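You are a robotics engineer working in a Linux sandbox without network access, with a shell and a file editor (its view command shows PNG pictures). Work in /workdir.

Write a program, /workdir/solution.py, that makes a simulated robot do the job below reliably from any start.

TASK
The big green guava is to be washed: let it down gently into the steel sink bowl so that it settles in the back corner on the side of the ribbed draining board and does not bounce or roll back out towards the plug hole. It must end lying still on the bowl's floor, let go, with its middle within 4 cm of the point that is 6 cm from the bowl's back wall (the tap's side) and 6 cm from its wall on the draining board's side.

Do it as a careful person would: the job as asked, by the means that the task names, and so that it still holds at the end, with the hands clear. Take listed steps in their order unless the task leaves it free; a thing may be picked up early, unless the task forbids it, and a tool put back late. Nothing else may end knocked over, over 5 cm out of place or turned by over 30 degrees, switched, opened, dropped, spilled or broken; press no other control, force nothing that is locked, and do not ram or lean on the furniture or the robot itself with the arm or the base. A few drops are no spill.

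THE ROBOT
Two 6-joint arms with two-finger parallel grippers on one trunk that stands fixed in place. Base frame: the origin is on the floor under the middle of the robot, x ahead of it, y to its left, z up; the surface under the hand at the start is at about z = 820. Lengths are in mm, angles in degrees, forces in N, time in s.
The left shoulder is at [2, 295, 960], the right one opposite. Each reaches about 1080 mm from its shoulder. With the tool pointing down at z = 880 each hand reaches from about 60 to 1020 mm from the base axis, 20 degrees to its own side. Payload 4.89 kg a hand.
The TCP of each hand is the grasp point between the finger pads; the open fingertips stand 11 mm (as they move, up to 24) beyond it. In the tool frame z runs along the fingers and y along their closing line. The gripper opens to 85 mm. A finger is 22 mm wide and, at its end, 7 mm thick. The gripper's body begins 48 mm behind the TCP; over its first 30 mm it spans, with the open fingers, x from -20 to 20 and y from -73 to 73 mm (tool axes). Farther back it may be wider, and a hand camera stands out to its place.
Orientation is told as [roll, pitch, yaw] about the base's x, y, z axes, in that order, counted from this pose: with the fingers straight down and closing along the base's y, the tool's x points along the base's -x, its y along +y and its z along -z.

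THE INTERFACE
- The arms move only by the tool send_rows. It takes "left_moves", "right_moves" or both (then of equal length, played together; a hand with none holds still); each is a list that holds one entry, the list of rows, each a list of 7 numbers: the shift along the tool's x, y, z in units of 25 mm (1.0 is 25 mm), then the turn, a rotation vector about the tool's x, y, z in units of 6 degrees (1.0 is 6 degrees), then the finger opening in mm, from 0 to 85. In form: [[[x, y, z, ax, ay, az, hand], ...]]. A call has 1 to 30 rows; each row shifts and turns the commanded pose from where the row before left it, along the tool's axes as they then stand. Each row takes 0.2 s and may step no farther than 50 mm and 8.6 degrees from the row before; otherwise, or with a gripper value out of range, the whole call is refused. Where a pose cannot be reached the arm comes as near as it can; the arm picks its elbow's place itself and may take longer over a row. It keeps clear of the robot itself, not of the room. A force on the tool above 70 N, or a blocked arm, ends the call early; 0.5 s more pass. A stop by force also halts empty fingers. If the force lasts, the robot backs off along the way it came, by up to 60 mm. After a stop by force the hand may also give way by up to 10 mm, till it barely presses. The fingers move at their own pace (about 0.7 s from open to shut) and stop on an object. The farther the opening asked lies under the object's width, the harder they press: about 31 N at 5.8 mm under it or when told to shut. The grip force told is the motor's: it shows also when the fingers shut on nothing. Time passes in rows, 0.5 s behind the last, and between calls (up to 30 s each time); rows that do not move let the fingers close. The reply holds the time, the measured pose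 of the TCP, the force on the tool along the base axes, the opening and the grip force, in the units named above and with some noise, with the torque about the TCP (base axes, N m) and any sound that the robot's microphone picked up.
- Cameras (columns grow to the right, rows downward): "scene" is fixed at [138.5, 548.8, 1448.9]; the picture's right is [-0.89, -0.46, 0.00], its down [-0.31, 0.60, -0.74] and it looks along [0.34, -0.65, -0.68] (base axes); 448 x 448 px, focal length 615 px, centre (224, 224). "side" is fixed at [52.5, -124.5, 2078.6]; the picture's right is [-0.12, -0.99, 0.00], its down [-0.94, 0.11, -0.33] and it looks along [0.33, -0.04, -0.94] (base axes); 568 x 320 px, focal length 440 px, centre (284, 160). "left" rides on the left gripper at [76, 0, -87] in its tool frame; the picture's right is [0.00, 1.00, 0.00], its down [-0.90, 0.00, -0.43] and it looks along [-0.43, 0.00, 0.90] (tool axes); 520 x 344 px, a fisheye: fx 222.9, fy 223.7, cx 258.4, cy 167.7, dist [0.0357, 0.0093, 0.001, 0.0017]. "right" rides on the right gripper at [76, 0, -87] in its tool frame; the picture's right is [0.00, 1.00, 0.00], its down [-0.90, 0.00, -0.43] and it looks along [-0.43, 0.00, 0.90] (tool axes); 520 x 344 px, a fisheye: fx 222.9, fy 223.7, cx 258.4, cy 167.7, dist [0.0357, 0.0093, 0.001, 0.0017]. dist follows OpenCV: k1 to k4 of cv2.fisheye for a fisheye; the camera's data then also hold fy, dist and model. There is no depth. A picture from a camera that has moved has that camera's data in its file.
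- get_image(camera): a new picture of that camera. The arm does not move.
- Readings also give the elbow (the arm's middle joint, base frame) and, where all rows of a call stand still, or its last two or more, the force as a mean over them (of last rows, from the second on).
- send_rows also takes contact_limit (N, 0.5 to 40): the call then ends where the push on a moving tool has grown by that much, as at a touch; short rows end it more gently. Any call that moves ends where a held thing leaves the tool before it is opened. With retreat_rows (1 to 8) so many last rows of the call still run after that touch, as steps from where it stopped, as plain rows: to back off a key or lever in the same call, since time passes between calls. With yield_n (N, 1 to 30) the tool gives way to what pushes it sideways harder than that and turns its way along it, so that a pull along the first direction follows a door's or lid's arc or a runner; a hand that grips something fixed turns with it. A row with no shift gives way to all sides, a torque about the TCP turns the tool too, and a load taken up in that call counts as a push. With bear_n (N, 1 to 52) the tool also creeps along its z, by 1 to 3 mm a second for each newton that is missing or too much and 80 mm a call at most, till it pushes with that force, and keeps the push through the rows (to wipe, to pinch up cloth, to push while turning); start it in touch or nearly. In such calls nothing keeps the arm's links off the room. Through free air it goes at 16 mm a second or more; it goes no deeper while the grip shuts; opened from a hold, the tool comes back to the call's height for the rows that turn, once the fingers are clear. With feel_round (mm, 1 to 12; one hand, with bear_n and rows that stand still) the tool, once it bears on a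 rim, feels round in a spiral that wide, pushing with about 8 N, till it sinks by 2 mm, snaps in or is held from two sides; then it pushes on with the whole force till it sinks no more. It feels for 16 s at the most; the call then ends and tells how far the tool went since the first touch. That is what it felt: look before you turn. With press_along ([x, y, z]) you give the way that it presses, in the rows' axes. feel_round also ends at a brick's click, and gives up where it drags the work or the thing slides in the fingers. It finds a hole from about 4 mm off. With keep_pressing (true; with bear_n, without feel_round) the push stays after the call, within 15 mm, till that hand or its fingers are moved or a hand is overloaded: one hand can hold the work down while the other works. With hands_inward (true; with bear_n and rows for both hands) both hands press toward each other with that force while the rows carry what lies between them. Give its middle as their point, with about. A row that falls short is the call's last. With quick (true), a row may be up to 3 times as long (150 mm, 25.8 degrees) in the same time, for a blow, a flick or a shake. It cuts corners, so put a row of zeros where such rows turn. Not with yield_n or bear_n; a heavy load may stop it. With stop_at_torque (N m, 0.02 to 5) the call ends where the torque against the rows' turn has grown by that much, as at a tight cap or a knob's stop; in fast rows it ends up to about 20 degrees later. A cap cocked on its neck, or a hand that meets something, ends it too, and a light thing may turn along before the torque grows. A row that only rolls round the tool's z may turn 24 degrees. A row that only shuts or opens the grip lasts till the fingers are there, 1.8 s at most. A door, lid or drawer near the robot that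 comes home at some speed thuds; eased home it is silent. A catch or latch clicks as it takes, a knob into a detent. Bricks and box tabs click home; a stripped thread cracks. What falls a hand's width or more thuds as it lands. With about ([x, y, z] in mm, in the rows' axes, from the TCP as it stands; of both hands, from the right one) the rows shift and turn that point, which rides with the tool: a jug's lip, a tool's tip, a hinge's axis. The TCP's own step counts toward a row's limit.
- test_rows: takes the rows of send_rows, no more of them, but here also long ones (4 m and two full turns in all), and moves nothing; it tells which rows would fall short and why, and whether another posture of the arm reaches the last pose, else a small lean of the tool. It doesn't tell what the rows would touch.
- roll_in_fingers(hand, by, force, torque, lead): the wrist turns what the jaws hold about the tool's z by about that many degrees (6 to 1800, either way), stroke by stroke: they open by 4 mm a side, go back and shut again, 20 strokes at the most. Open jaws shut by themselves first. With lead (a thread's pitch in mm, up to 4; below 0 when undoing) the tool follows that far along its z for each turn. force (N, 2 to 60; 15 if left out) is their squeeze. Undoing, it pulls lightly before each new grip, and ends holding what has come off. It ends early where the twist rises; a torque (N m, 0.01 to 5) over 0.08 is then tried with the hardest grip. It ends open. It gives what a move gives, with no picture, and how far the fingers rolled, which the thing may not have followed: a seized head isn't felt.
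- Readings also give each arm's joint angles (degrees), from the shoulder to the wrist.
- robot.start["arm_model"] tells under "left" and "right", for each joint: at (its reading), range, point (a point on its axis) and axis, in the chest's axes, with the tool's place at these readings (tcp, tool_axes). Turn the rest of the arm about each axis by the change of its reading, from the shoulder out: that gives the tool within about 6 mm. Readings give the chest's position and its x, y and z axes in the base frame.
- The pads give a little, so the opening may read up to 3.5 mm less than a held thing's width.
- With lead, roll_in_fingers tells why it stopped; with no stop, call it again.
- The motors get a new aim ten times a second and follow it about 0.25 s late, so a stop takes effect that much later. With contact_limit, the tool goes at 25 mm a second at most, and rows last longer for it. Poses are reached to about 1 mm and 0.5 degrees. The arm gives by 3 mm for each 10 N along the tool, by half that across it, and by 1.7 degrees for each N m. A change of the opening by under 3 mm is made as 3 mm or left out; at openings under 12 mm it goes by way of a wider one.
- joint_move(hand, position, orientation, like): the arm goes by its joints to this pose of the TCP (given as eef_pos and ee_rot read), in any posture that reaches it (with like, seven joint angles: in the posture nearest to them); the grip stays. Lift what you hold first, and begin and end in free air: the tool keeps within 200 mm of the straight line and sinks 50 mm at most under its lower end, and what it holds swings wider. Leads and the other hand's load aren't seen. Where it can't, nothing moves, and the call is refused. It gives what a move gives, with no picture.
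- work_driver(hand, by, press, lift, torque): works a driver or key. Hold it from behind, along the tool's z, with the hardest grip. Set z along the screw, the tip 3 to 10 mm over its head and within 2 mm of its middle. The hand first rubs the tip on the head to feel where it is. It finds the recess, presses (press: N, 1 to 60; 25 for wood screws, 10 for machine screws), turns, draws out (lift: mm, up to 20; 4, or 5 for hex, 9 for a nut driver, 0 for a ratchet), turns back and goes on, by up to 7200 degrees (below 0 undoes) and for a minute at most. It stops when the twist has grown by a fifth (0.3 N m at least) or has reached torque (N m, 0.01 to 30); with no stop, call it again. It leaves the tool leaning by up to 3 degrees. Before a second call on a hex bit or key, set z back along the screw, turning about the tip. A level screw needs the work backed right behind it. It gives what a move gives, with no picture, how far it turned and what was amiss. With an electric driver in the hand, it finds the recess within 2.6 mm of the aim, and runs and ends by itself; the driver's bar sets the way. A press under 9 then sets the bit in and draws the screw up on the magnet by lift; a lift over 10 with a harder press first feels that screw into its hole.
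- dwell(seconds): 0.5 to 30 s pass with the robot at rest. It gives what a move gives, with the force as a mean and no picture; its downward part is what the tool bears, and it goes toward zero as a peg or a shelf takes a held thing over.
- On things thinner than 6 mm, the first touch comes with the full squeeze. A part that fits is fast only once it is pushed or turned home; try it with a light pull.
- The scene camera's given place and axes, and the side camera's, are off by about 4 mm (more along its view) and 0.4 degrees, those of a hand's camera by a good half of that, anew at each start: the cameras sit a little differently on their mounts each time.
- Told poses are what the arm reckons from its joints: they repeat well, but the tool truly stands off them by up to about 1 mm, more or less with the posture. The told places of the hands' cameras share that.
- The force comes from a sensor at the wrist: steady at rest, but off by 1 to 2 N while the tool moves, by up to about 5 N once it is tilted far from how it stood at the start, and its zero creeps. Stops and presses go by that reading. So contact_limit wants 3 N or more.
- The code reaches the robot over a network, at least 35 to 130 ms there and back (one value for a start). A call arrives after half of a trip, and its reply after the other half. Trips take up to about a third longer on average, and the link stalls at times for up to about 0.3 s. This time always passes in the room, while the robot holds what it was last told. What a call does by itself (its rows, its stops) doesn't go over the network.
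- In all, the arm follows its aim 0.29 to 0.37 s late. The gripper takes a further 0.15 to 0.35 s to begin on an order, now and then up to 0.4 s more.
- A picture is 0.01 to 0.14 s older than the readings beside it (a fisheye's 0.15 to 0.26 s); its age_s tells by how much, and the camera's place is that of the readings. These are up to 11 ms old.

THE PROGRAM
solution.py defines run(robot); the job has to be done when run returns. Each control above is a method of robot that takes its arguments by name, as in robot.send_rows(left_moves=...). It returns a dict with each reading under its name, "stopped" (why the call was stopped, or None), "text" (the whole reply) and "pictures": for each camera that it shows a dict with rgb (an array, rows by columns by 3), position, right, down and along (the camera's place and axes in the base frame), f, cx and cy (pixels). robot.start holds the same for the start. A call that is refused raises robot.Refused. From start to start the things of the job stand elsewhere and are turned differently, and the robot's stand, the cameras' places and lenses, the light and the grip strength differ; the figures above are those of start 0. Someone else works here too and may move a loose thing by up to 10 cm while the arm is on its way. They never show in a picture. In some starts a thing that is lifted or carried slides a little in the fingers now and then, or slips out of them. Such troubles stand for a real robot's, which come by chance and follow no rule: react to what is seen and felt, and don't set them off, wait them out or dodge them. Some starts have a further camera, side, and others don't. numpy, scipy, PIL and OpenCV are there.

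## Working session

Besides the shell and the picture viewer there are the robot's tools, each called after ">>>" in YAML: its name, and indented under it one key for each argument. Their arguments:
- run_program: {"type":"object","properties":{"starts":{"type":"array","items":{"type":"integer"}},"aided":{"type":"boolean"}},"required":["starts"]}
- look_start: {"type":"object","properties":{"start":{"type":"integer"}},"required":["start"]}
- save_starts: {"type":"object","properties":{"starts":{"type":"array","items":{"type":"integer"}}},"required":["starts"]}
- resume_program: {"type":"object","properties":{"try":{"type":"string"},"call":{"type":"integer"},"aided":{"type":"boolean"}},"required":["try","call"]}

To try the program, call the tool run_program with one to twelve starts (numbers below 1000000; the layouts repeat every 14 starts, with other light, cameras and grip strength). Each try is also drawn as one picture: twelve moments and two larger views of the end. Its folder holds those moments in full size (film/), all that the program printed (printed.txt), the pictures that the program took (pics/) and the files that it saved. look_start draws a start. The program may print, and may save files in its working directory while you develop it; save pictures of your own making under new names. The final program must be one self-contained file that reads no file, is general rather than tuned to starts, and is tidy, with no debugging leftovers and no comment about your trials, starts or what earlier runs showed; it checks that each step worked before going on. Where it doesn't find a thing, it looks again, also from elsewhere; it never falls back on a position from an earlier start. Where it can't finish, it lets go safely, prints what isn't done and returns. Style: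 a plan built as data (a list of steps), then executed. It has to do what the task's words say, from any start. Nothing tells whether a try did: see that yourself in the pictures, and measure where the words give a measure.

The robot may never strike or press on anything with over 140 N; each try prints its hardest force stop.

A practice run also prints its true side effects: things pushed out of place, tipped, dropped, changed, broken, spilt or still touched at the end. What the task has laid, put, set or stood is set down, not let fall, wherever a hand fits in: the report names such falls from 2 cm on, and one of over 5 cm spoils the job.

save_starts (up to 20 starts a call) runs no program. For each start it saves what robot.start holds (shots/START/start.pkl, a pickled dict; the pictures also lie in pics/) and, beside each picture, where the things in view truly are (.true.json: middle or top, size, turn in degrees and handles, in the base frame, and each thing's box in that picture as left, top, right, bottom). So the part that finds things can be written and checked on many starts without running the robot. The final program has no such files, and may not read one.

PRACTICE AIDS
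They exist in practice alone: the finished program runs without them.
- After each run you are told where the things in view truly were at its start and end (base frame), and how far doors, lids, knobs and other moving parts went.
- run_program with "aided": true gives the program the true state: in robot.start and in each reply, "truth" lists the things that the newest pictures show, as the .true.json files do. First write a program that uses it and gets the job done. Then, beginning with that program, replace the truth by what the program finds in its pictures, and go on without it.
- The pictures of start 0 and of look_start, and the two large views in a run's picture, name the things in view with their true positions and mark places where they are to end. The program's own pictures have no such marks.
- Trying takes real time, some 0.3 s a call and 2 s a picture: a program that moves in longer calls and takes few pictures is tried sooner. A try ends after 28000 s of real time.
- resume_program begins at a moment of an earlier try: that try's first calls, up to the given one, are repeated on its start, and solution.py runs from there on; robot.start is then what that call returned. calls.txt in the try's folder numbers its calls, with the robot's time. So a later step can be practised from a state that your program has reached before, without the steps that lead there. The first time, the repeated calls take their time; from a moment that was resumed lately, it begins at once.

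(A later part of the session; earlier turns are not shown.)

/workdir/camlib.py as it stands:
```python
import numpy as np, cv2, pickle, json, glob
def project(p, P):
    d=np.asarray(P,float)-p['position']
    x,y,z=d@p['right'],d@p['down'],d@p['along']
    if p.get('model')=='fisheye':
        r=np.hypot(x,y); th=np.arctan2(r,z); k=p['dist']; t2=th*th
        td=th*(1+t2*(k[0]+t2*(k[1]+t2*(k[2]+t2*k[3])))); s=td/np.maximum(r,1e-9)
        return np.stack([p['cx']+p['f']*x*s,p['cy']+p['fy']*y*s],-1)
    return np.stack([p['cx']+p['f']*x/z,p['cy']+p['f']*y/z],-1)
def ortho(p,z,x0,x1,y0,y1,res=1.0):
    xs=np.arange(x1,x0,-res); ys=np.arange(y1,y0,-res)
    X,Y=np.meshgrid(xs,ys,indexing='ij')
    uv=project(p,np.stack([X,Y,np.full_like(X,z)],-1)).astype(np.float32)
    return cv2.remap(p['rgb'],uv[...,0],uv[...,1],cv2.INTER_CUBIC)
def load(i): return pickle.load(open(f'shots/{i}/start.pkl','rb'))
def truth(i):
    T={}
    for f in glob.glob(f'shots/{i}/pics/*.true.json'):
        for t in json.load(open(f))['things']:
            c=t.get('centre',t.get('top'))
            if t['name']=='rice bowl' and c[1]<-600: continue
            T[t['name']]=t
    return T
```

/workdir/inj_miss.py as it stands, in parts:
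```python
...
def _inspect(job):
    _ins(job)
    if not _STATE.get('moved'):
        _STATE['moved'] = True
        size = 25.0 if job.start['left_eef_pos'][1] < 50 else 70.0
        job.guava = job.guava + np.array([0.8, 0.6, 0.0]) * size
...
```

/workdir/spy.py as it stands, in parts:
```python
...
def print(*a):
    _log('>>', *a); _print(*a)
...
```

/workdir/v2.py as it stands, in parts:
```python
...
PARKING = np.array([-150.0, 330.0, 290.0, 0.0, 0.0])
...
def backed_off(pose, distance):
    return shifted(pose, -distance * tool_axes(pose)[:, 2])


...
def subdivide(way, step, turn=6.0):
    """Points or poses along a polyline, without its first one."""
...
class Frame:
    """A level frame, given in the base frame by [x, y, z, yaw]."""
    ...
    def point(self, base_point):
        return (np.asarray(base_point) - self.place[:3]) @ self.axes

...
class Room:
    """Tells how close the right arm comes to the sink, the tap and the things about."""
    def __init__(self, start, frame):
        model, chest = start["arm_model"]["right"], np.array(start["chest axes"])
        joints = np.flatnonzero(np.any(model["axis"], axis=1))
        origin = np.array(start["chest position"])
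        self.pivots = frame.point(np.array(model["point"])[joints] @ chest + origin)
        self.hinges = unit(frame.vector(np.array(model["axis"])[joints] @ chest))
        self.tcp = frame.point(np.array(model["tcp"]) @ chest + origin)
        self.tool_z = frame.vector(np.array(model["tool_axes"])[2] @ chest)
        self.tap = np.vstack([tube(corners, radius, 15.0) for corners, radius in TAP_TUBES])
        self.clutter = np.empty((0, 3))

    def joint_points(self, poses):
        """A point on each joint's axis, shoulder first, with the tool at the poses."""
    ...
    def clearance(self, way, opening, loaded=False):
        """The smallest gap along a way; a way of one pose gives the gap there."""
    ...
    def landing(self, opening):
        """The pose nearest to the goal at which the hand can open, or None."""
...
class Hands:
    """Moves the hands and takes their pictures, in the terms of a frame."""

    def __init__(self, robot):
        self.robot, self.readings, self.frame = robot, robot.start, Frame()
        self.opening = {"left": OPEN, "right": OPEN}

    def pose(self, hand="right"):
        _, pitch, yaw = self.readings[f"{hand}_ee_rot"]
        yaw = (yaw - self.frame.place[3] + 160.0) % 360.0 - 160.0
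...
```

>>> run_program:
  starts: [4200,4201,4202,4203,4204,4205,4206,4207,4208,4209,4210,4211]

```text
start 4200: the program ran to its end; ended at 65 s after 34 calls; force stops 0; side effects: none; picture: runs/028_start4200/film.png
truly, at the start (base frame, mm): guava middle [430.0, -247.0, 853.0], turned 179.0 degrees; sink bowl inside top [510.0, 71.0, 650.0], turned -90.0 degrees; tap spout middle [667.0, 71.0, 1092.0], turned to 0.0 degrees (shut 0.0, open 60.0); rice bowl middle [470.0, -370.0, 845.0], turned 90.0 degrees; plate middle [665.0, -400.0, 830.0], turned 90.0 degrees; dish soap dispenser head middle [587.0, -720.0, 983.0], slid to -0.0 (shut 0.0, open 18.0); tomato middle [346.0, -359.0, 843.0], turned 90.0 degrees; dish soap dispenser middle [600.0, -720.0, 885.0], turned -90.0 degrees; tap lever middle [745.0, 11.0, 892.0], turned to 0.0 degrees (shut 0.0, open 40.0); rice bowl middle [470.0, -720.0, 847.0], turned 90.0 degrees; plug middle [739.0, 245.0, 836.0], turned -90.0 degrees; soup bowl middle [770.0, -730.0, 851.0], turned 90.0 degrees
truly, at the end (base frame, mm): guava middle [620.0, -75.0, 685.0], turned -176.0 degrees; sink bowl inside top [510.0, 71.0, 650.0], turned -90.0 degrees; tap spout middle [667.0, 71.0, 1092.0], turned to 0.0 degrees (shut 0.0, open 60.0); sponge middle [320.0, 400.0, 836.0]; tap lever middle [745.0, 11.0, 892.0], turned to 0.0 degrees (shut 0.0, open 40.0); rice bowl middle [470.0, -370.0, 845.0], turned 90.0 degrees; dish rack middle [622.0, 478.0, 883.0], turned -180.0 degrees; tomato middle [346.0, -359.0, 843.0], turned 90.0 degrees; chilli drawer middle [771.0, 487.0, 1099.0], slid to 0.0 (shut 0.0, open 91.0); plate middle [665.0, -400.0, 830.0], turned 90.0 degrees
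truly, parts that move: tap spout turns from 0 (shut) to 60 (open) degrees: 0 at the start, 0 to 0 on the way, 0 at the end; dish soap dispenser head slides from 0 (shut) to 18 (open) mm: -0 at the start, -0 to -0 on the way, -0 at the end; tap lever turns from 0 (shut) to 40 (open) degrees: 0 at the start, 0 to 0 on the way, 0 at the end; chilli drawer slides from 0 (shut) to 91 (open) mm: 0 at the start, 0 to 0 on the way, 0 at the end
The guava lies still in the corner, 14 mm from its goal.

start 4201: the program ran to its end; ended at 63 s after 32 calls; force stops 0; side effects: none; picture: runs/028_start4201/film.png
truly, at the start (base frame, mm): guava middle [417.0, -248.0, 853.0], turned 1.0 degrees; sink bowl inside top [510.0, 71.0, 650.0], turned -90.0 degrees; dish soap dispenser head middle [587.0, -720.0, 983.0], slid to -0.0 (shut 0.0, open 18.0); tap spout middle [667.0, 71.0, 1092.0], turned to 0.0 degrees (shut 0.0, open 60.0); plate middle [665.0, -400.0, 830.0], turned 90.0 degrees; dish soap dispenser middle [600.0, -720.0, 885.0], turned -90.0 degrees; rice bowl middle [470.0, -370.0, 845.0], turned 90.0 degrees; rice bowl middle [470.0, -720.0, 847.0], turned 90.0 degrees; tap lever middle [745.0, 11.0, 892.0], turned to 0.0 degrees (shut 0.0, open 40.0); soup bowl middle [770.0, -730.0, 851.0], turned 90.0 degrees; tomato middle [346.0, -359.0, 843.0], turned 90.0 degrees; plug middle [739.0, 245.0, 836.0], turned -90.0 degrees; sponge middle [320.0, 400.0, 836.0]; emergency lamp cord middle [819.0, -828.0, 1148.0]
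truly, at the end (base frame, mm): guava middle [627.0, -78.0, 685.0], turned 2.0 degrees; sink bowl inside top [510.0, 71.0, 650.0], turned -90.0 degrees; tap spout middle [667.0, 71.0, 1092.0], turned to 0.0 degrees (shut 0.0, open 60.0); sponge middle [320.0, 400.0, 836.0]; tap lever middle [745.0, 11.0, 892.0], turned to 0.0 degrees (shut 0.0, open 40.0); rice bowl middle [470.0, -370.0, 845.0], turned 90.0 degrees; dish rack middle [622.0, 478.0, 883.0], turned -180.0 degrees; tomato middle [346.0, -359.0, 843.0], turned 90.0 degrees; chilli drawer middle [771.0, 487.0, 1099.0], slid to 0.0 (shut 0.0, open 91.0); plate middle [665.0, -400.0, 830.0], turned 90.0 degrees
truly, parts that move: dish soap dispenser head slides from 0 (shut) to 18 (open) mm: -0 at the start, -0 to -0 on the way, -0 at the end; tap spout turns from 0 (shut) to 60 (open) degrees: 0 at the start, 0 to 0 on the way, 0 at the end; tap lever turns from 0 (shut) to 40 (open) degrees: 0 at the start, 0 to 0 on the way, 0 at the end; chilli drawer slides from 0 (shut) to 91 (open) mm: 0 at the start, 0 to 0 on the way, 0 at the end
The guava lies still in the corner, 5 mm from its goal.

start 4202: the program ran to its end; ended at 62 s after 32 calls; force stops 0; side effects: none; picture: runs/028_start4202/film.png
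truly, at the start (base frame, mm): guava middle [467.0, -288.0, 853.0], turned -88.0 degrees; sink bowl inside top [510.0, 21.0, 650.0], turned -90.0 degrees; tap spout middle [667.0, 21.0, 1092.0], turned to 0.0 degrees (shut 0.0, open 60.0); dish soap dispenser head middle [587.0, -770.0, 983.0], slid to -0.0 (shut 0.0, open 18.0); rice bowl middle [470.0, -420.0, 845.0], turned 90.0 degrees; plate middle [665.0, -450.0, 830.0], turned 90.0 degrees; dish soap dispenser middle [600.0, -770.0, 885.0], turned -90.0 degrees; tomato middle [346.0, -409.0, 843.0], turned 90.0 degrees; tap lever middle [745.0, -39.0, 892.0], turned to 0.0 degrees (shut 0.0, open 40.0); rice bowl middle [470.0, -770.0, 847.0], turned 90.0 degrees; soup bowl middle [770.0, -780.0, 851.0], turned 90.0 degrees; plug middle [739.0, 195.0, 836.0], turned -90.0 degrees
truly, at the end (base frame, mm): guava middle [626.0, -129.0, 685.0], turned -88.0 degrees; sink bowl inside top [510.0, 21.0, 650.0], turned -90.0 degrees; tap spout middle [667.0, 21.0, 1092.0], turned to 0.0 degrees (shut 0.0, open 60.0); sponge middle [320.0, 350.0, 836.0]; tap lever middle [745.0, -39.0, 892.0], turned to 0.0 degrees (shut 0.0, open 40.0); rice bowl middle [470.0, -420.0, 845.0], turned 90.0 degrees; dish rack middle [622.0, 428.0, 883.0], turned -180.0 degrees; tomato middle [346.0, -409.0, 843.0], turned 90.0 degrees; chilli drawer middle [771.0, 437.0, 1099.0], slid to 0.0 (shut 0.0, open 91.0); nutmeg drawer middle [771.0, 437.0, 1167.0], slid to 0.0 (shut 0.0, open 91.0); plate middle [665.0, -450.0, 830.0], turned 90.0 degrees
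truly, parts that move: tap spout turns from 0 (shut) to 60 (open) degrees: 0 at the start, 0 to 0 on the way, 0 at the end; dish soap dispenser head slides from 0 (shut) to 18 (open) mm: -0 at the start, -0 to -0 on the way, -0 at the end; tap lever turns from 0 (shut) to 40 (open) degrees: 0 at the start, 0 to 0 on the way, 0 at the end; chilli drawer slides from 0 (shut) to 91 (open) mm: 0 at the start, 0 to 0 on the way, 0 at the end; nutmeg drawer slides from 0 (shut) to 91 (open) mm: 0 at the start, 0 to 0 on the way, 0 at the end
The guava lies still in the corner, 8 mm from its goal.

start 4203: the program ran to its end; ended at 64 s after 33 calls; force stops 0; side effects: none; picture: runs/028_start4203/film.png
truly, at the start (base frame, mm): guava middle [384.0, -311.0, 853.0], turned 91.0 degrees; sink bowl inside top [510.0, 21.0, 650.0], turned -90.0 degrees; tap spout middle [667.0, 21.0, 1092.0], turned to 0.0 degrees (shut 0.0, open 60.0); rice bowl middle [470.0, -420.0, 845.0], turned 90.0 degrees; tomato middle [346.0, -409.0, 843.0], turned 90.0 degrees; plate middle [665.0, -450.0, 830.0], turned 90.0 degrees; dish soap dispenser head middle [587.0, -770.0, 983.0], slid to -0.0 (shut 0.0, open 18.0); tap lever middle [745.0, -39.0, 892.0], turned to 0.0 degrees (shut 0.0, open 40.0); rice bowl middle [470.0, -770.0, 847.0], turned 90.0 degrees; dish soap dispenser middle [600.0, -770.0, 885.0], turned -90.0 degrees; plug middle [739.0, 195.0, 836.0], turned -90.0 degrees
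truly, at the end (base frame, mm): guava middle [629.0, -130.0, 685.0], turned 90.0 degrees; sink bowl inside top [510.0, 21.0, 650.0], turned -90.0 degrees; tap spout middle [667.0, 21.0, 1092.0], turned to 0.0 degrees (shut 0.0, open 60.0); sponge middle [320.0, 350.0, 836.0]; tap lever middle [745.0, -39.0, 892.0], turned to 0.0 degrees (shut 0.0, open 40.0); rice bowl middle [470.0, -420.0, 845.0], turned 90.0 degrees; dish rack middle [622.0, 428.0, 883.0], turned -180.0 degrees; tomato middle [346.0, -409.0, 843.0], turned 90.0 degrees; chilli drawer middle [771.0, 437.0, 1099.0], slid to 0.0 (shut 0.0, open 91.0); plate middle [665.0, -450.0, 830.0], turned 90.0 degrees
truly, parts that move: tap spout turns from 0 (shut) to 60 (open) degrees: 0 at the start, 0 to 0 on the way, 0 at the end; dish soap dispenser head slides from 0 (shut) to 18 (open) mm: -0 at the start, -0 to -0 on the way, -0 at the end; tap lever turns from 0 (shut) to 40 (open) degrees: 0 at the start, 0 to 0 on the way, 0 at the end; chilli drawer slides from 0 (shut) to 91 (open) mm: 0 at the start, 0 to 0 on the way, 0 at the end; right sink door turns from 0 (shut) to 100 (open) degrees: 0 at the start, 0 to 0 on the way, 0 at the end
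The guava lies still in the corner, 8 mm from its goal.

start 4204: the program ran to its end; ended at 63 s after 32 calls; force stops 0; side effects: none; picture: runs/028_start4204/film.png
truly, at the start (base frame, mm): guava middle [374.0, -191.0, 853.0], turned -91.0 degrees; sink bowl inside top [510.0, 121.0, 650.0], turned -90.0 degrees; tap spout middle [667.0, 121.0, 1092.0], turned to 0.0 degrees (shut 0.0, open 60.0); rice bowl middle [470.0, -320.0, 845.0], turned 90.0 degrees; dish soap dispenser head middle [587.0, -670.0, 983.0], slid to -0.0 (shut 0.0, open 18.0); plate middle [665.0, -350.0, 830.0], turned 90.0 degrees; tomato middle [345.0, -309.0, 843.0], turned 90.0 degrees; dish soap dispenser middle [600.0, -670.0, 885.0], turned -90.0 degrees; tap lever middle [745.0, 61.0, 892.0], turned to 0.0 degrees (shut 0.0, open 40.0); rice bowl middle [470.0, -670.0, 847.0], turned 90.0 degrees; soup bowl middle [770.0, -680.0, 851.0], turned 90.0 degrees
truly, at the end (base frame, mm): guava middle [631.0, -32.0, 685.0], turned -92.0 degrees; sink bowl inside top [510.0, 121.0, 650.0], turned -90.0 degrees; tap spout middle [667.0, 121.0, 1092.0], turned to 0.0 degrees (shut 0.0, open 60.0); sponge middle [320.0, 450.0, 836.0]; tap lever middle [745.0, 61.0, 892.0], turned to 0.0 degrees (shut 0.0, open 40.0); dish rack middle [622.0, 528.0, 883.0], turned -180.0 degrees; rice bowl middle [470.0, -320.0, 845.0], turned 90.0 degrees; tomato middle [345.0, -309.0, 843.0], turned 90.0 degrees; chilli drawer middle [771.0, 537.0, 1099.0], slid to 0.0 (shut 0.0, open 91.0)
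truly, parts that move: tap spout turns from 0 (shut) to 60 (open) degrees: 0 at the start, 0 to 0 on the way, 0 at the end; dish soap dispenser head slides from 0 (shut) to 18 (open) mm: -0 at the start, -0 to -0 on the way, -0 at the end; tap lever turns from 0 (shut) to 40 (open) degrees: 0 at the start, 0 to 0 on the way, 0 at the end; chilli drawer slides from 0 (shut) to 91 (open) mm: 0 at the start, 0 to 0 on the way, 0 at the end
The guava lies still in the corner, 4 mm from its goal.

start 4205: the program ran to its end; ended at 63 s after 32 calls; force stops 0; side effects: none; picture: runs/028_start4205/film.png
truly, at the start (base frame, mm): guava middle [569.0, -311.0, 853.0], turned 2.0 degrees; sink bowl inside top [560.0, 21.0, 650.0], turned -90.0 degrees; tap spout middle [717.0, 21.0, 1092.0], turned to 0.0 degrees (shut 0.0, open 60.0); rice bowl middle [520.0, -420.0, 845.0], turned 90.0 degrees; tomato middle [396.0, -409.0, 843.0], turned 90.0 degrees; dish soap dispenser head middle [637.0, -770.0, 983.0], slid to -0.0 (shut 0.0, open 18.0); plate middle [715.0, -450.0, 830.0], turned 90.0 degrees; rice bowl middle [520.0, -770.0, 847.0], turned 90.0 degrees; dish soap dispenser middle [650.0, -770.0, 885.0], turned -90.0 degrees; tap lever middle [795.0, -39.0, 892.0], turned to 0.0 degrees (shut 0.0, open 40.0); sponge middle [370.0, 350.0, 836.0]; plug middle [789.0, 195.0, 836.0], turned -90.0 degrees
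truly, at the end (base frame, mm): guava middle [679.0, -129.0, 685.0], turned 17.0 degrees; sink bowl inside top [560.0, 21.0, 650.0], turned -90.0 degrees; tap spout middle [717.0, 21.0, 1092.0], turned to 0.0 degrees (shut 0.0, open 60.0); sponge middle [370.0, 350.0, 836.0]; tap lever middle [795.0, -39.0, 892.0], turned to 0.0 degrees (shut 0.0, open 40.0); rice bowl middle [520.0, -420.0, 845.0], turned 90.0 degrees; dish rack middle [672.0, 428.0, 883.0], turned -180.0 degrees; tomato middle [396.0, -409.0, 843.0], turned 90.0 degrees; chilli drawer middle [821.0, 437.0, 1099.0], slid to 0.0 (shut 0.0, open 91.0); nutmeg drawer middle [821.0, 437.0, 1167.0], slid to 0.0 (shut 0.0, open 91.0); plate middle [715.0, -450.0, 830.0], turned 90.0 degrees
truly, parts that move: tap spout turns from 0 (shut) to 60 (open) degrees: 0 at the start, 0 to 0 on the way, 0 at the end; dish soap dispenser head slides from 0 (shut) to 18 (open) mm: -0 at the start, -0 to -0 on the way, -0 at the end; tap lever turns from 0 (shut) to 40 (open) degrees: 0 at the start, 0 to 0 on the way, 0 at the end; chilli drawer slides from 0 (shut) to 91 (open) mm: 0 at the start, 0 to 0 on the way, 0 at the end; nutmeg drawer slides from 0 (shut) to 91 (open) mm: 0 at the start, 0 to 0 on the way, 0 at the end
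The guava lies still in the corner, 8 mm from its goal.

start 4206: the program ran to its end; ended at 63 s after 32 calls; force stops 0; side effects: none; picture: runs/028_start4206/film.png
truly, at the start (base frame, mm): guava middle [506.0, -292.0, 853.0], turned 86.0 degrees; sink bowl inside top [560.0, 21.0, 650.0], turned -90.0 degrees; rice bowl middle [520.0, -420.0, 845.0], turned 90.0 degrees; tomato middle [396.0, -409.0, 843.0], turned 90.0 degrees; tap spout middle [717.0, 21.0, 1092.0], turned to 0.0 degrees (shut 0.0, open 60.0); plate middle [715.0, -450.0, 830.0], turned 90.0 degrees; dish soap dispenser head middle [637.0, -770.0, 983.0], slid to -0.0 (shut 0.0, open 18.0); tap lever middle [795.0, -39.0, 892.0], turned to 0.0 degrees (shut 0.0, open 40.0); dish soap dispenser middle [650.0, -770.0, 885.0], turned -90.0 degrees; rice bowl middle [520.0, -770.0, 847.0], turned 90.0 degrees; sponge middle [370.0, 350.0, 836.0]; plug middle [789.0, 195.0, 836.0], turned -90.0 degrees
truly, at the end (base frame, mm): guava middle [678.0, -130.0, 685.0], turned 87.0 degrees; sink bowl inside top [560.0, 21.0, 650.0], turned -90.0 degrees; tap spout middle [717.0, 21.0, 1092.0], turned to 0.0 degrees (shut 0.0, open 60.0); sponge middle [370.0, 350.0, 836.0]; tap lever middle [795.0, -39.0, 892.0], turned to 0.0 degrees (shut 0.0, open 40.0); dish rack middle [672.0, 428.0, 883.0], turned -180.0 degrees; rice bowl middle [520.0, -420.0, 845.0], turned 90.0 degrees; tomato middle [396.0, -409.0, 843.0], turned 90.0 degrees; plate middle [715.0, -450.0, 830.0], turned 90.0 degrees
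truly, parts that move: tap spout turns from 0 (shut) to 60 (open) degrees: 0 at the start, 0 to 0 on the way, 0 at the end; dish soap dispenser head slides from 0 (shut) to 18 (open) mm: -0 at the start, -0 to -0 on the way, -0 at the end; tap lever turns from 0 (shut) to 40 (open) degrees: 0 at the start, 0 to 0 on the way, 0 at the end
The guava lies still in the corner, 7 mm from its goal.

start 4207: the program ran to its end; ended at 60 s after 31 calls; force stops 0; side effects: none; picture: runs/028_start4207/film.png
truly, at the start (base frame, mm): guava middle [499.0, -259.0, 853.0], turned -88.0 degrees; sink bowl inside top [510.0, 71.0, 650.0], turned -90.0 degrees; tap spout middle [667.0, 71.0, 1092.0], turned to 0.0 degrees (shut 0.0, open 60.0); rice bowl middle [470.0, -370.0, 845.0], turned 90.0 degrees; tomato middle [346.0, -359.0, 843.0], turned 90.0 degrees; plate middle [665.0, -400.0, 830.0], turned 90.0 degrees; tap lever middle [745.0, 11.0, 892.0], turned to 0.0 degrees (shut 0.0, open 40.0); dish soap dispenser head middle [587.0, -720.0, 983.0], slid to -0.0 (shut 0.0, open 18.0); rice bowl middle [470.0, -720.0, 847.0], turned 90.0 degrees; dish soap dispenser middle [600.0, -720.0, 885.0], turned -90.0 degrees; plug middle [739.0, 245.0, 836.0], turned -90.0 degrees; sponge middle [320.0, 400.0, 836.0]
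truly, at the end (base frame, mm): guava middle [628.0, -82.0, 685.0], turned -88.0 degrees; sink bowl inside top [510.0, 71.0, 650.0], turned -90.0 degrees; tap spout middle [667.0, 71.0, 1092.0], turned to 0.0 degrees (shut 0.0, open 60.0); sponge middle [320.0, 400.0, 836.0]; tap lever middle [745.0, 11.0, 892.0], turned to 0.0 degrees (shut 0.0, open 40.0); rice bowl middle [470.0, -370.0, 845.0], turned 90.0 degrees; dish rack middle [622.0, 478.0, 883.0], turned -180.0 degrees; tomato middle [346.0, -359.0, 843.0], turned 90.0 degrees; chilli drawer middle [771.0, 487.0, 1099.0], slid to 0.0 (shut 0.0, open 91.0)
truly, parts that move: tap spout turns from 0 (shut) to 60 (open) degrees: 0 at the start, 0 to 0 on the way, 0 at the end; tap lever turns from 0 (shut) to 40 (open) degrees: 0 at the start, 0 to 0 on the way, 0 at the end; dish soap dispenser head slides from 0 (shut) to 18 (open) mm: -0 at the start, -0 to -0 on the way, -0 at the end; chilli drawer slides from 0 (shut) to 91 (open) mm: 0 at the start, 0 to 0 on the way, 0 at the end
The guava lies still in the corner, 9 mm from its goal.

start 4208: the program ran to its end; ended at 66 s after 34 calls; force stops 0; side effects: none; picture: runs/028_start4208/film.png
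truly, at the start (base frame, mm): guava middle [410.0, -161.0, 853.0], turned -86.0 degrees; sink bowl inside top [560.0, 120.0, 650.0], turned -90.0 degrees; tap spout middle [717.0, 120.0, 1092.0], turned to 0.0 degrees (shut 0.0, open 60.0); dish soap dispenser head middle [637.0, -670.0, 983.0], slid to -0.0 (shut 0.0, open 18.0); plate middle [715.0, -350.0, 830.0], turned 90.0 degrees; rice bowl middle [520.0, -320.0, 845.0], turned 90.0 degrees; dish soap dispenser middle [650.0, -670.0, 885.0], turned -90.0 degrees; tap lever middle [795.0, 61.0, 892.0], turned to 0.0 degrees (shut 0.0, open 40.0); rice bowl middle [520.0, -670.0, 847.0], turned 90.0 degrees; soup bowl middle [820.0, -680.0, 851.0], turned 90.0 degrees; emergency lamp plug middle [883.0, -740.0, 1020.0], turned -90.0 degrees; tomato middle [395.0, -309.0, 843.0], turned 90.0 degrees; plug middle [789.0, 295.0, 836.0], turned -90.0 degrees; emergency lamp cord middle [869.0, -778.0, 1148.0]; sponge middle [370.0, 450.0, 836.0]; dish rack middle [672.0, 528.0, 883.0], turned -180.0 degrees
truly, at the end (base frame, mm): guava middle [679.0, -31.0, 685.0], turned -86.0 degrees; sink bowl inside top [560.0, 120.0, 650.0], turned -90.0 degrees; tap spout middle [717.0, 120.0, 1092.0], turned to 0.0 degrees (shut 0.0, open 60.0); sponge middle [370.0, 450.0, 836.0]; tap lever middle [795.0, 61.0, 892.0], turned to 0.0 degrees (shut 0.0, open 40.0); rice bowl middle [520.0, -320.0, 845.0], turned 90.0 degrees; dish rack middle [672.0, 528.0, 883.0], turned -180.0 degrees; tomato middle [395.0, -309.0, 843.0], turned 90.0 degrees; chilli drawer middle [821.0, 536.0, 1099.0], slid to 0.0 (shut 0.0, open 91.0); plate middle [715.0, -350.0, 830.0], turned 90.0 degrees
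truly, parts that move: tap spout turns from 0 (shut) to 60 (open) degrees: 0 at the start, 0 to 0 on the way, 0 at the end; dish soap dispenser head slides from 0 (shut) to 18 (open) mm: -0 at the start, -0 to -0 on the way, -0 at the end; tap lever turns from 0 (shut) to 40 (open) degrees: 0 at the start, 0 to 0 on the way, 0 at the end; chilli drawer slides from 0 (shut) to 91 (open) mm: 0 at the start, 0 to 0 on the way, 0 at the end
The guava lies still in the corner, 6 mm from its goal.

start 4209: the program ran to its end; ended at 68 s after 34 calls; force stops 0; side effects: none; picture: runs/028_start4209/film.png
truly, at the start (base frame, mm): guava middle [494.0, -222.0, 853.0], turned 85.0 degrees; sink bowl inside top [560.0, 71.0, 650.0], turned -90.0 degrees; tap spout middle [717.0, 71.0, 1092.0], turned to 0.0 degrees (shut 0.0, open 60.0); rice bowl middle [520.0, -370.0, 845.0], turned 90.0 degrees; plate middle [715.0, -400.0, 830.0], turned 90.0 degrees; dish soap dispenser head middle [637.0, -720.0, 983.0], slid to -0.0 (shut 0.0, open 18.0); dish soap dispenser middle [650.0, -720.0, 885.0], turned -90.0 degrees; tap lever middle [795.0, 11.0, 892.0], turned to 0.0 degrees (shut 0.0, open 40.0); tomato middle [396.0, -359.0, 843.0], turned 90.0 degrees; rice bowl middle [520.0, -720.0, 847.0], turned 90.0 degrees; soup bowl middle [820.0, -730.0, 851.0], turned 90.0 degrees; plug middle [789.0, 245.0, 836.0], turned -90.0 degrees
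truly, at the end (base frame, mm): guava middle [679.0, -81.0, 685.0], turned 86.0 degrees; sink bowl inside top [560.0, 71.0, 650.0], turned -90.0 degrees; tap spout middle [717.0, 71.0, 1092.0], turned to 0.0 degrees (shut 0.0, open 60.0); sponge middle [370.0, 400.0, 836.0]; tap lever middle [795.0, 11.0, 892.0], turned to 0.0 degrees (shut 0.0, open 40.0); rice bowl middle [520.0, -370.0, 845.0], turned 90.0 degrees; dish rack middle [672.0, 478.0, 883.0], turned -180.0 degrees; tomato middle [396.0, -359.0, 843.0], turned 90.0 degrees; plate middle [715.0, -400.0, 830.0], turned 90.0 degrees
truly, parts that move: tap spout turns from 0 (shut) to 60 (open) degrees: 0 at the start, 0 to 0 on the way, 0 at the end; dish soap dispenser head slides from 0 (shut) to 18 (open) mm: -0 at the start, -0 to -0 on the way, -0 at the end; tap lever turns from 0 (shut) to 40 (open) degrees: 0 at the start, 0 to 0 on the way, 0 at the end
The guava lies still in the corner, 4 mm from its goal.

start 4210: the program ran to its end; ended at 63 s after 33 calls; force stops 0; side effects: none; picture: runs/028_start4210/film.png
truly, at the start (base frame, mm): guava middle [589.0, -150.0, 853.0], turned 1.0 degrees; sink bowl inside top [560.0, 121.0, 650.0], turned -90.0 degrees; tap spout middle [717.0, 121.0, 1092.0], turned to 0.0 degrees (shut 0.0, open 60.0); rice bowl middle [520.0, -320.0, 845.0], turned 90.0 degrees; plate middle [715.0, -350.0, 830.0], turned 90.0 degrees; tap lever middle [795.0, 61.0, 892.0], turned to 0.0 degrees (shut 0.0, open 40.0); plug middle [789.0, 295.0, 836.0], turned -90.0 degrees; tomato middle [395.0, -309.0, 843.0], turned 90.0 degrees; sponge middle [370.0, 450.0, 836.0]; dish soap dispenser head middle [637.0, -670.0, 983.0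], slid to -0.0 (shut 0.0, open 18.0); dish rack middle [672.0, 528.0, 883.0], turned -180.0 degrees; dish soap dispenser middle [650.0, -670.0, 885.0], turned -90.0 degrees; rice bowl middle [520.0, -670.0, 847.0], turned 90.0 degrees
truly, at the end (base frame, mm): guava middle [681.0, -28.0, 685.0], turned 1.0 degrees; sink bowl inside top [560.0, 121.0, 650.0], turned -90.0 degrees; tap spout middle [717.0, 121.0, 1092.0], turned to 0.0 degrees (shut 0.0, open 60.0); sponge middle [370.0, 450.0, 836.0]; tap lever middle [795.0, 61.0, 892.0], turned to 0.0 degrees (shut 0.0, open 40.0); rice bowl middle [520.0, -320.0, 845.0], turned 90.0 degrees; dish rack middle [672.0, 528.0, 883.0], turned -180.0 degrees; tomato middle [395.0, -309.0, 843.0], turned 90.0 degrees
truly, parts that move: tap spout turns from 0 (shut) to 60 (open) degrees: 0 at the start, 0 to 0 on the way, 0 at the end; tap lever turns from 0 (shut) to 40 (open) degrees: 0 at the start, 0 to 0 on the way, 0 at the end; dish soap dispenser head slides from 0 (shut) to 18 (open) mm: -0 at the start, -0 to -0 on the way, -0 at the end
The guava lies still in the corner, 5 mm from its goal.

start 4211: the program ran to its end; ended at 68 s after 33 calls; force stops 0; side effects: none; picture: runs/028_start4211/film.png
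truly, at the start (base frame, mm): guava middle [363.0, -270.0, 853.0], turned -180.0 degrees; sink bowl inside top [510.0, 71.0, 650.0], turned -90.0 degrees; tap spout middle [667.0, 71.0, 1092.0], turned to 0.0 degrees (shut 0.0, open 60.0); dish soap dispenser head middle [587.0, -720.0, 983.0], slid to -0.0 (shut 0.0, open 18.0); dish soap dispenser middle [600.0, -720.0, 885.0], turned -90.0 degrees; rice bowl middle [470.0, -720.0, 847.0], turned 90.0 degrees; rice bowl middle [470.0, -370.0, 845.0], turned 90.0 degrees; plate middle [665.0, -400.0, 830.0], turned 90.0 degrees; tap lever middle [745.0, 11.0, 892.0], turned to 0.0 degrees (shut 0.0, open 40.0); tomato middle [346.0, -359.0, 843.0], turned 90.0 degrees; soup bowl middle [770.0, -730.0, 851.0], turned 90.0 degrees; plug middle [739.0, 245.0, 836.0], turned -90.0 degrees; emergency lamp plug middle [833.0, -790.0, 1020.0], turned -90.0 degrees; phone middle [450.0, -930.0, 824.0], turned -90.0 degrees; emergency lamp cord middle [819.0, -828.0, 1148.0]; charging pad middle [650.0, -930.0, 825.0], turned -90.0 degrees
truly, at the end (base frame, mm): guava middle [625.0, -79.0, 685.0], turned -180.0 degrees; sink bowl inside top [510.0, 71.0, 650.0], turned -90.0 degrees; tap spout middle [667.0, 71.0, 1092.0], turned to 0.0 degrees (shut 0.0, open 60.0); sponge middle [320.0, 400.0, 836.0]; tap lever middle [745.0, 11.0, 892.0], turned to 0.0 degrees (shut 0.0, open 40.0); rice bowl middle [470.0, -370.0, 845.0], turned 90.0 degrees; dish rack middle [622.0, 478.0, 883.0], turned -180.0 degrees; tomato middle [346.0, -359.0, 843.0], turned 90.0 degrees; chilli drawer middle [771.0, 487.0, 1099.0], slid to 0.0 (shut 0.0, open 91.0); plate middle [665.0, -400.0, 830.0], turned 90.0 degrees
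truly, parts that move: tap spout turns from 0 (shut) to 60 (open) degrees: 0 at the start, 0 to 0 on the way, 0 at the end; dish soap dispenser head slides from 0 (shut) to 18 (open) mm: -0 at the start, -0 to -0 on the way, -0 at the end; tap lever turns from 0 (shut) to 40 (open) degrees: 0 at the start, 0 to 0 on the way, 0 at the end; chilli drawer slides from 0 (shut) to 91 (open) mm: 0 at the start, 0 to 0 on the way, 0 at the end; right sink door turns from 0 (shut) to 100 (open) degrees: 0 at the start, 0 to 0 on the way, 0 at the end
The guava lies still in the corner, 12 mm from its goal.
```

View /workdir/runs/028_start4200/film.png

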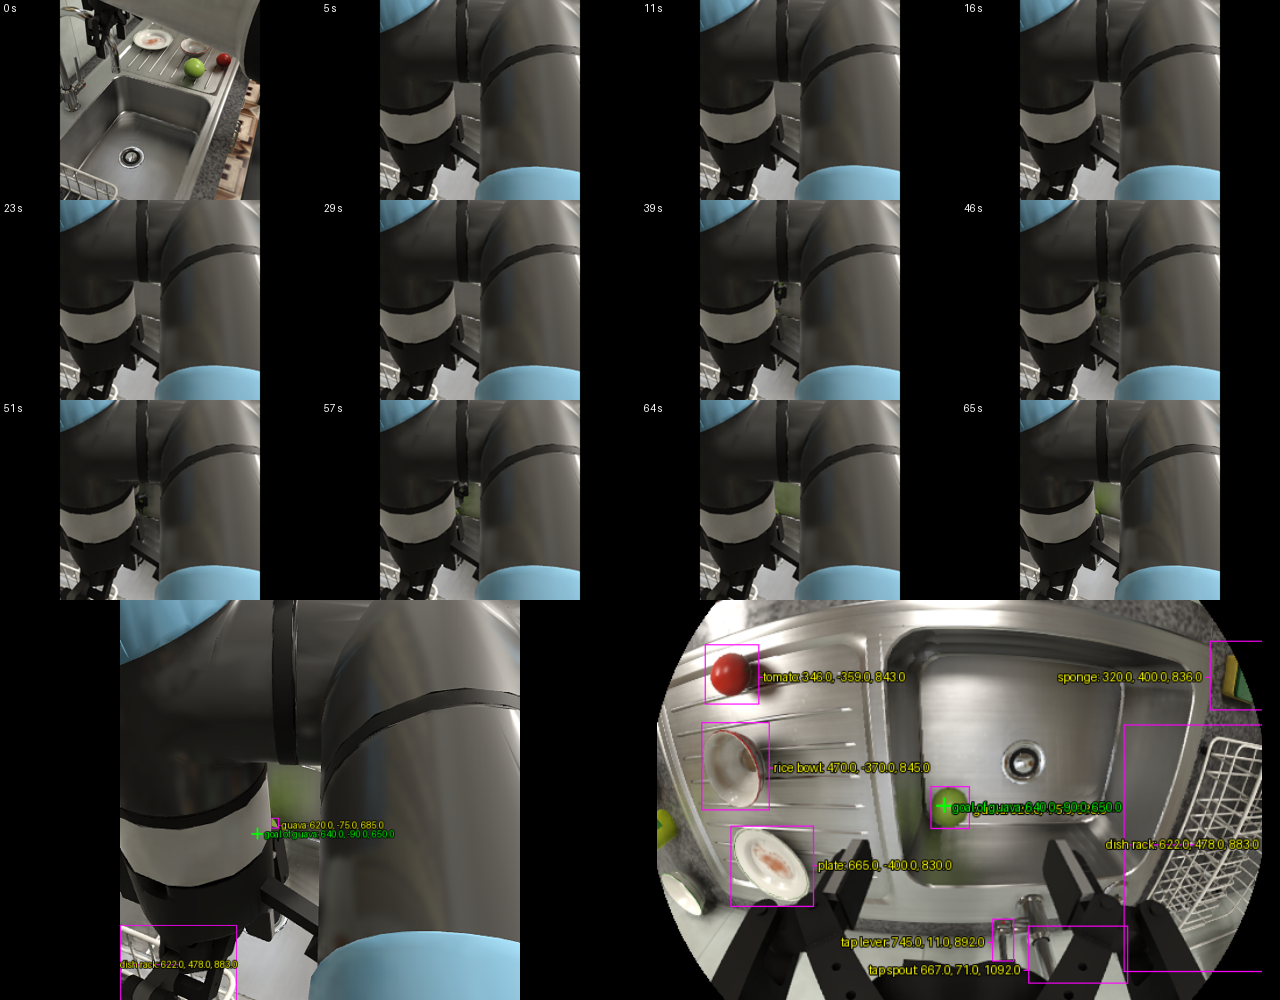

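```bash
cd /workdir; cat runs/028_start4200/calls.txt | tail -18 | tr '\n' ';'; echo; python3 - <<'EOF'
import v2 as S
from camlib import *
s=load(0); T=truth(0); c=np.r_[T['sink bowl inside']['top'][:2],822,0]; R=S.Room(s,S.Frame(c))
for op in (79,81,83,85):
    print(op, R.landing(op), [(lean,[round(float(R.clearance([S.backed_off(p,65),p],op))) for o in (0,3,6,9,12) for p in [np.r_[S.GOAL+[-o,o,0],-45,lean]]]) for lean in (0,5,10,15)])
EOF
```

```text
17 25.1 s send_rows;18 27.1 s send_rows;19 29.0 s send_rows;20 30.9 s send_rows;21 32.6 s send_rows;22 39.2 s send_rows;23 42.1 s send_rows;24 46.1 s send_rows;25 47.4 s send_rows;26 49.5 s send_rows;27 51.4 s send_rows;28 52.9 s dwell;29 57.0 s send_rows;30 58.5 s send_rows;31 61.9 s send_rows;32 61.9 s get_image;33 64.5 s dwell;34 64.5 s get_image;
79 [ 120. -150. -135.  -45.   10.] [(0, [-4, -1, 2, 5, 8]), (5, [-2, 1, 4, 7, 10]), (10, [0, 3, 6, 9, 12]), (15, [3, 6, 9, 12, 13])]
81 [ 119. -149. -135.  -45.   10.] [(0, [-5, -2, 1, 4, 7]), (5, [-3, 0, 3, 6, 9]), (10, [0, 3, 6, 9, 12]), (15, [2, 5, 8, 11, 13])]
83 [ 119. -149. -135.  -45.   10.] [(0, [-5, -2, 1, 4, 7]), (5, [-3, 0, 3, 6, 9]), (10, [-1, 2, 5, 8, 11]), (15, [2, 5, 8, 11, 13])]
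85 [ 118. -148. -135.  -45.   10.] [(0, [-6, -3, 0, 3, 6]), (5, [-4, -1, 2, 5, 8]), (10, [-1, 2, 5, 8, 11]), (15, [1, 4, 7, 10, 13])]
```

```bash
cd /workdir; python3 - <<'EOF'
import os, v2 as S
from camlib import *
np.set_printoptions(precision=0, suppress=True, linewidth=200)
def seg(p,a,b):
    t=np.clip((p-a)@(b-a)/max((b-a)@(b-a),1e-6),0,1); return np.linalg.norm(p-a-t*(b-a))
def gap(s,F,cam):
    R=S.Room(dict(s,arm_model={'right':s['arm_model']['left']}),F)
    st=np.r_[F.point(s['left_eef_pos']),0,0]; poses=S.subdivide([st,np.r_[S.PARKING[0],st[1],S.PARKING[2:]],S.PARKING],40)
    J=R.joint_points(poses); d=[]
    for q,j in zip(poses,J):
        ch=[*j[1:],q[:3]+[0,0,242],q[:3]]; d.append(min(seg(cam,a,b) for a,b in zip(ch,ch[1:])))
    return d[0],min(d),d[-1]
out=[]
for i in sorted(int(x) for x in os.listdir('shots')):
    s=load(i); T=truth(i); F=S.Frame(np.r_[T['sink bowl inside']['top'][:2],822,0])
    for c in ('scene','side'):
        if c in s['pictures']: p=s['pictures'][c]['position']; out.append((gap(s,F,F.point(p)),i,c,p))
out.sort(key=lambda o:o[0][1])
for o in out[:10]: print(np.array(o[0]),o[1],o[1]%14,o[2],o[3])
print(sum(o[0][1]<120 for o in out),len(out))
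print('4200',json.load(open('runs/028_start4200/pics/000_scene.json'))['position'])
EOF
```

```text
[208. 106. 106.] 1027 5 scene [ 255.  521. 1434.]
[170. 108. 108.] 1038 2 scene [ 197.  511. 1438.]
[168. 109. 109.] 300057 9 scene [ 134.  541. 1403.]
[230. 109. 109.] 70033 5 scene [ 261.  554. 1396.]
[206. 110. 110.] 47 5 scene [ 199.  552. 1362.]
[174. 112. 112.] 1024 2 scene [ 132.  542. 1365.]
[173. 112. 112.] 1090 12 scene [ 182.  530. 1441.]
[204. 115. 115.] 73 3 scene [ 205.  555. 1396.]
[205. 117. 117.] 1048 12 scene [ 205.  578. 1398.]
[209. 119. 119.] 1017 9 scene [ 249.  551. 1452.]
11 548
4200 [225.5, 554.8, 1464.5]
```

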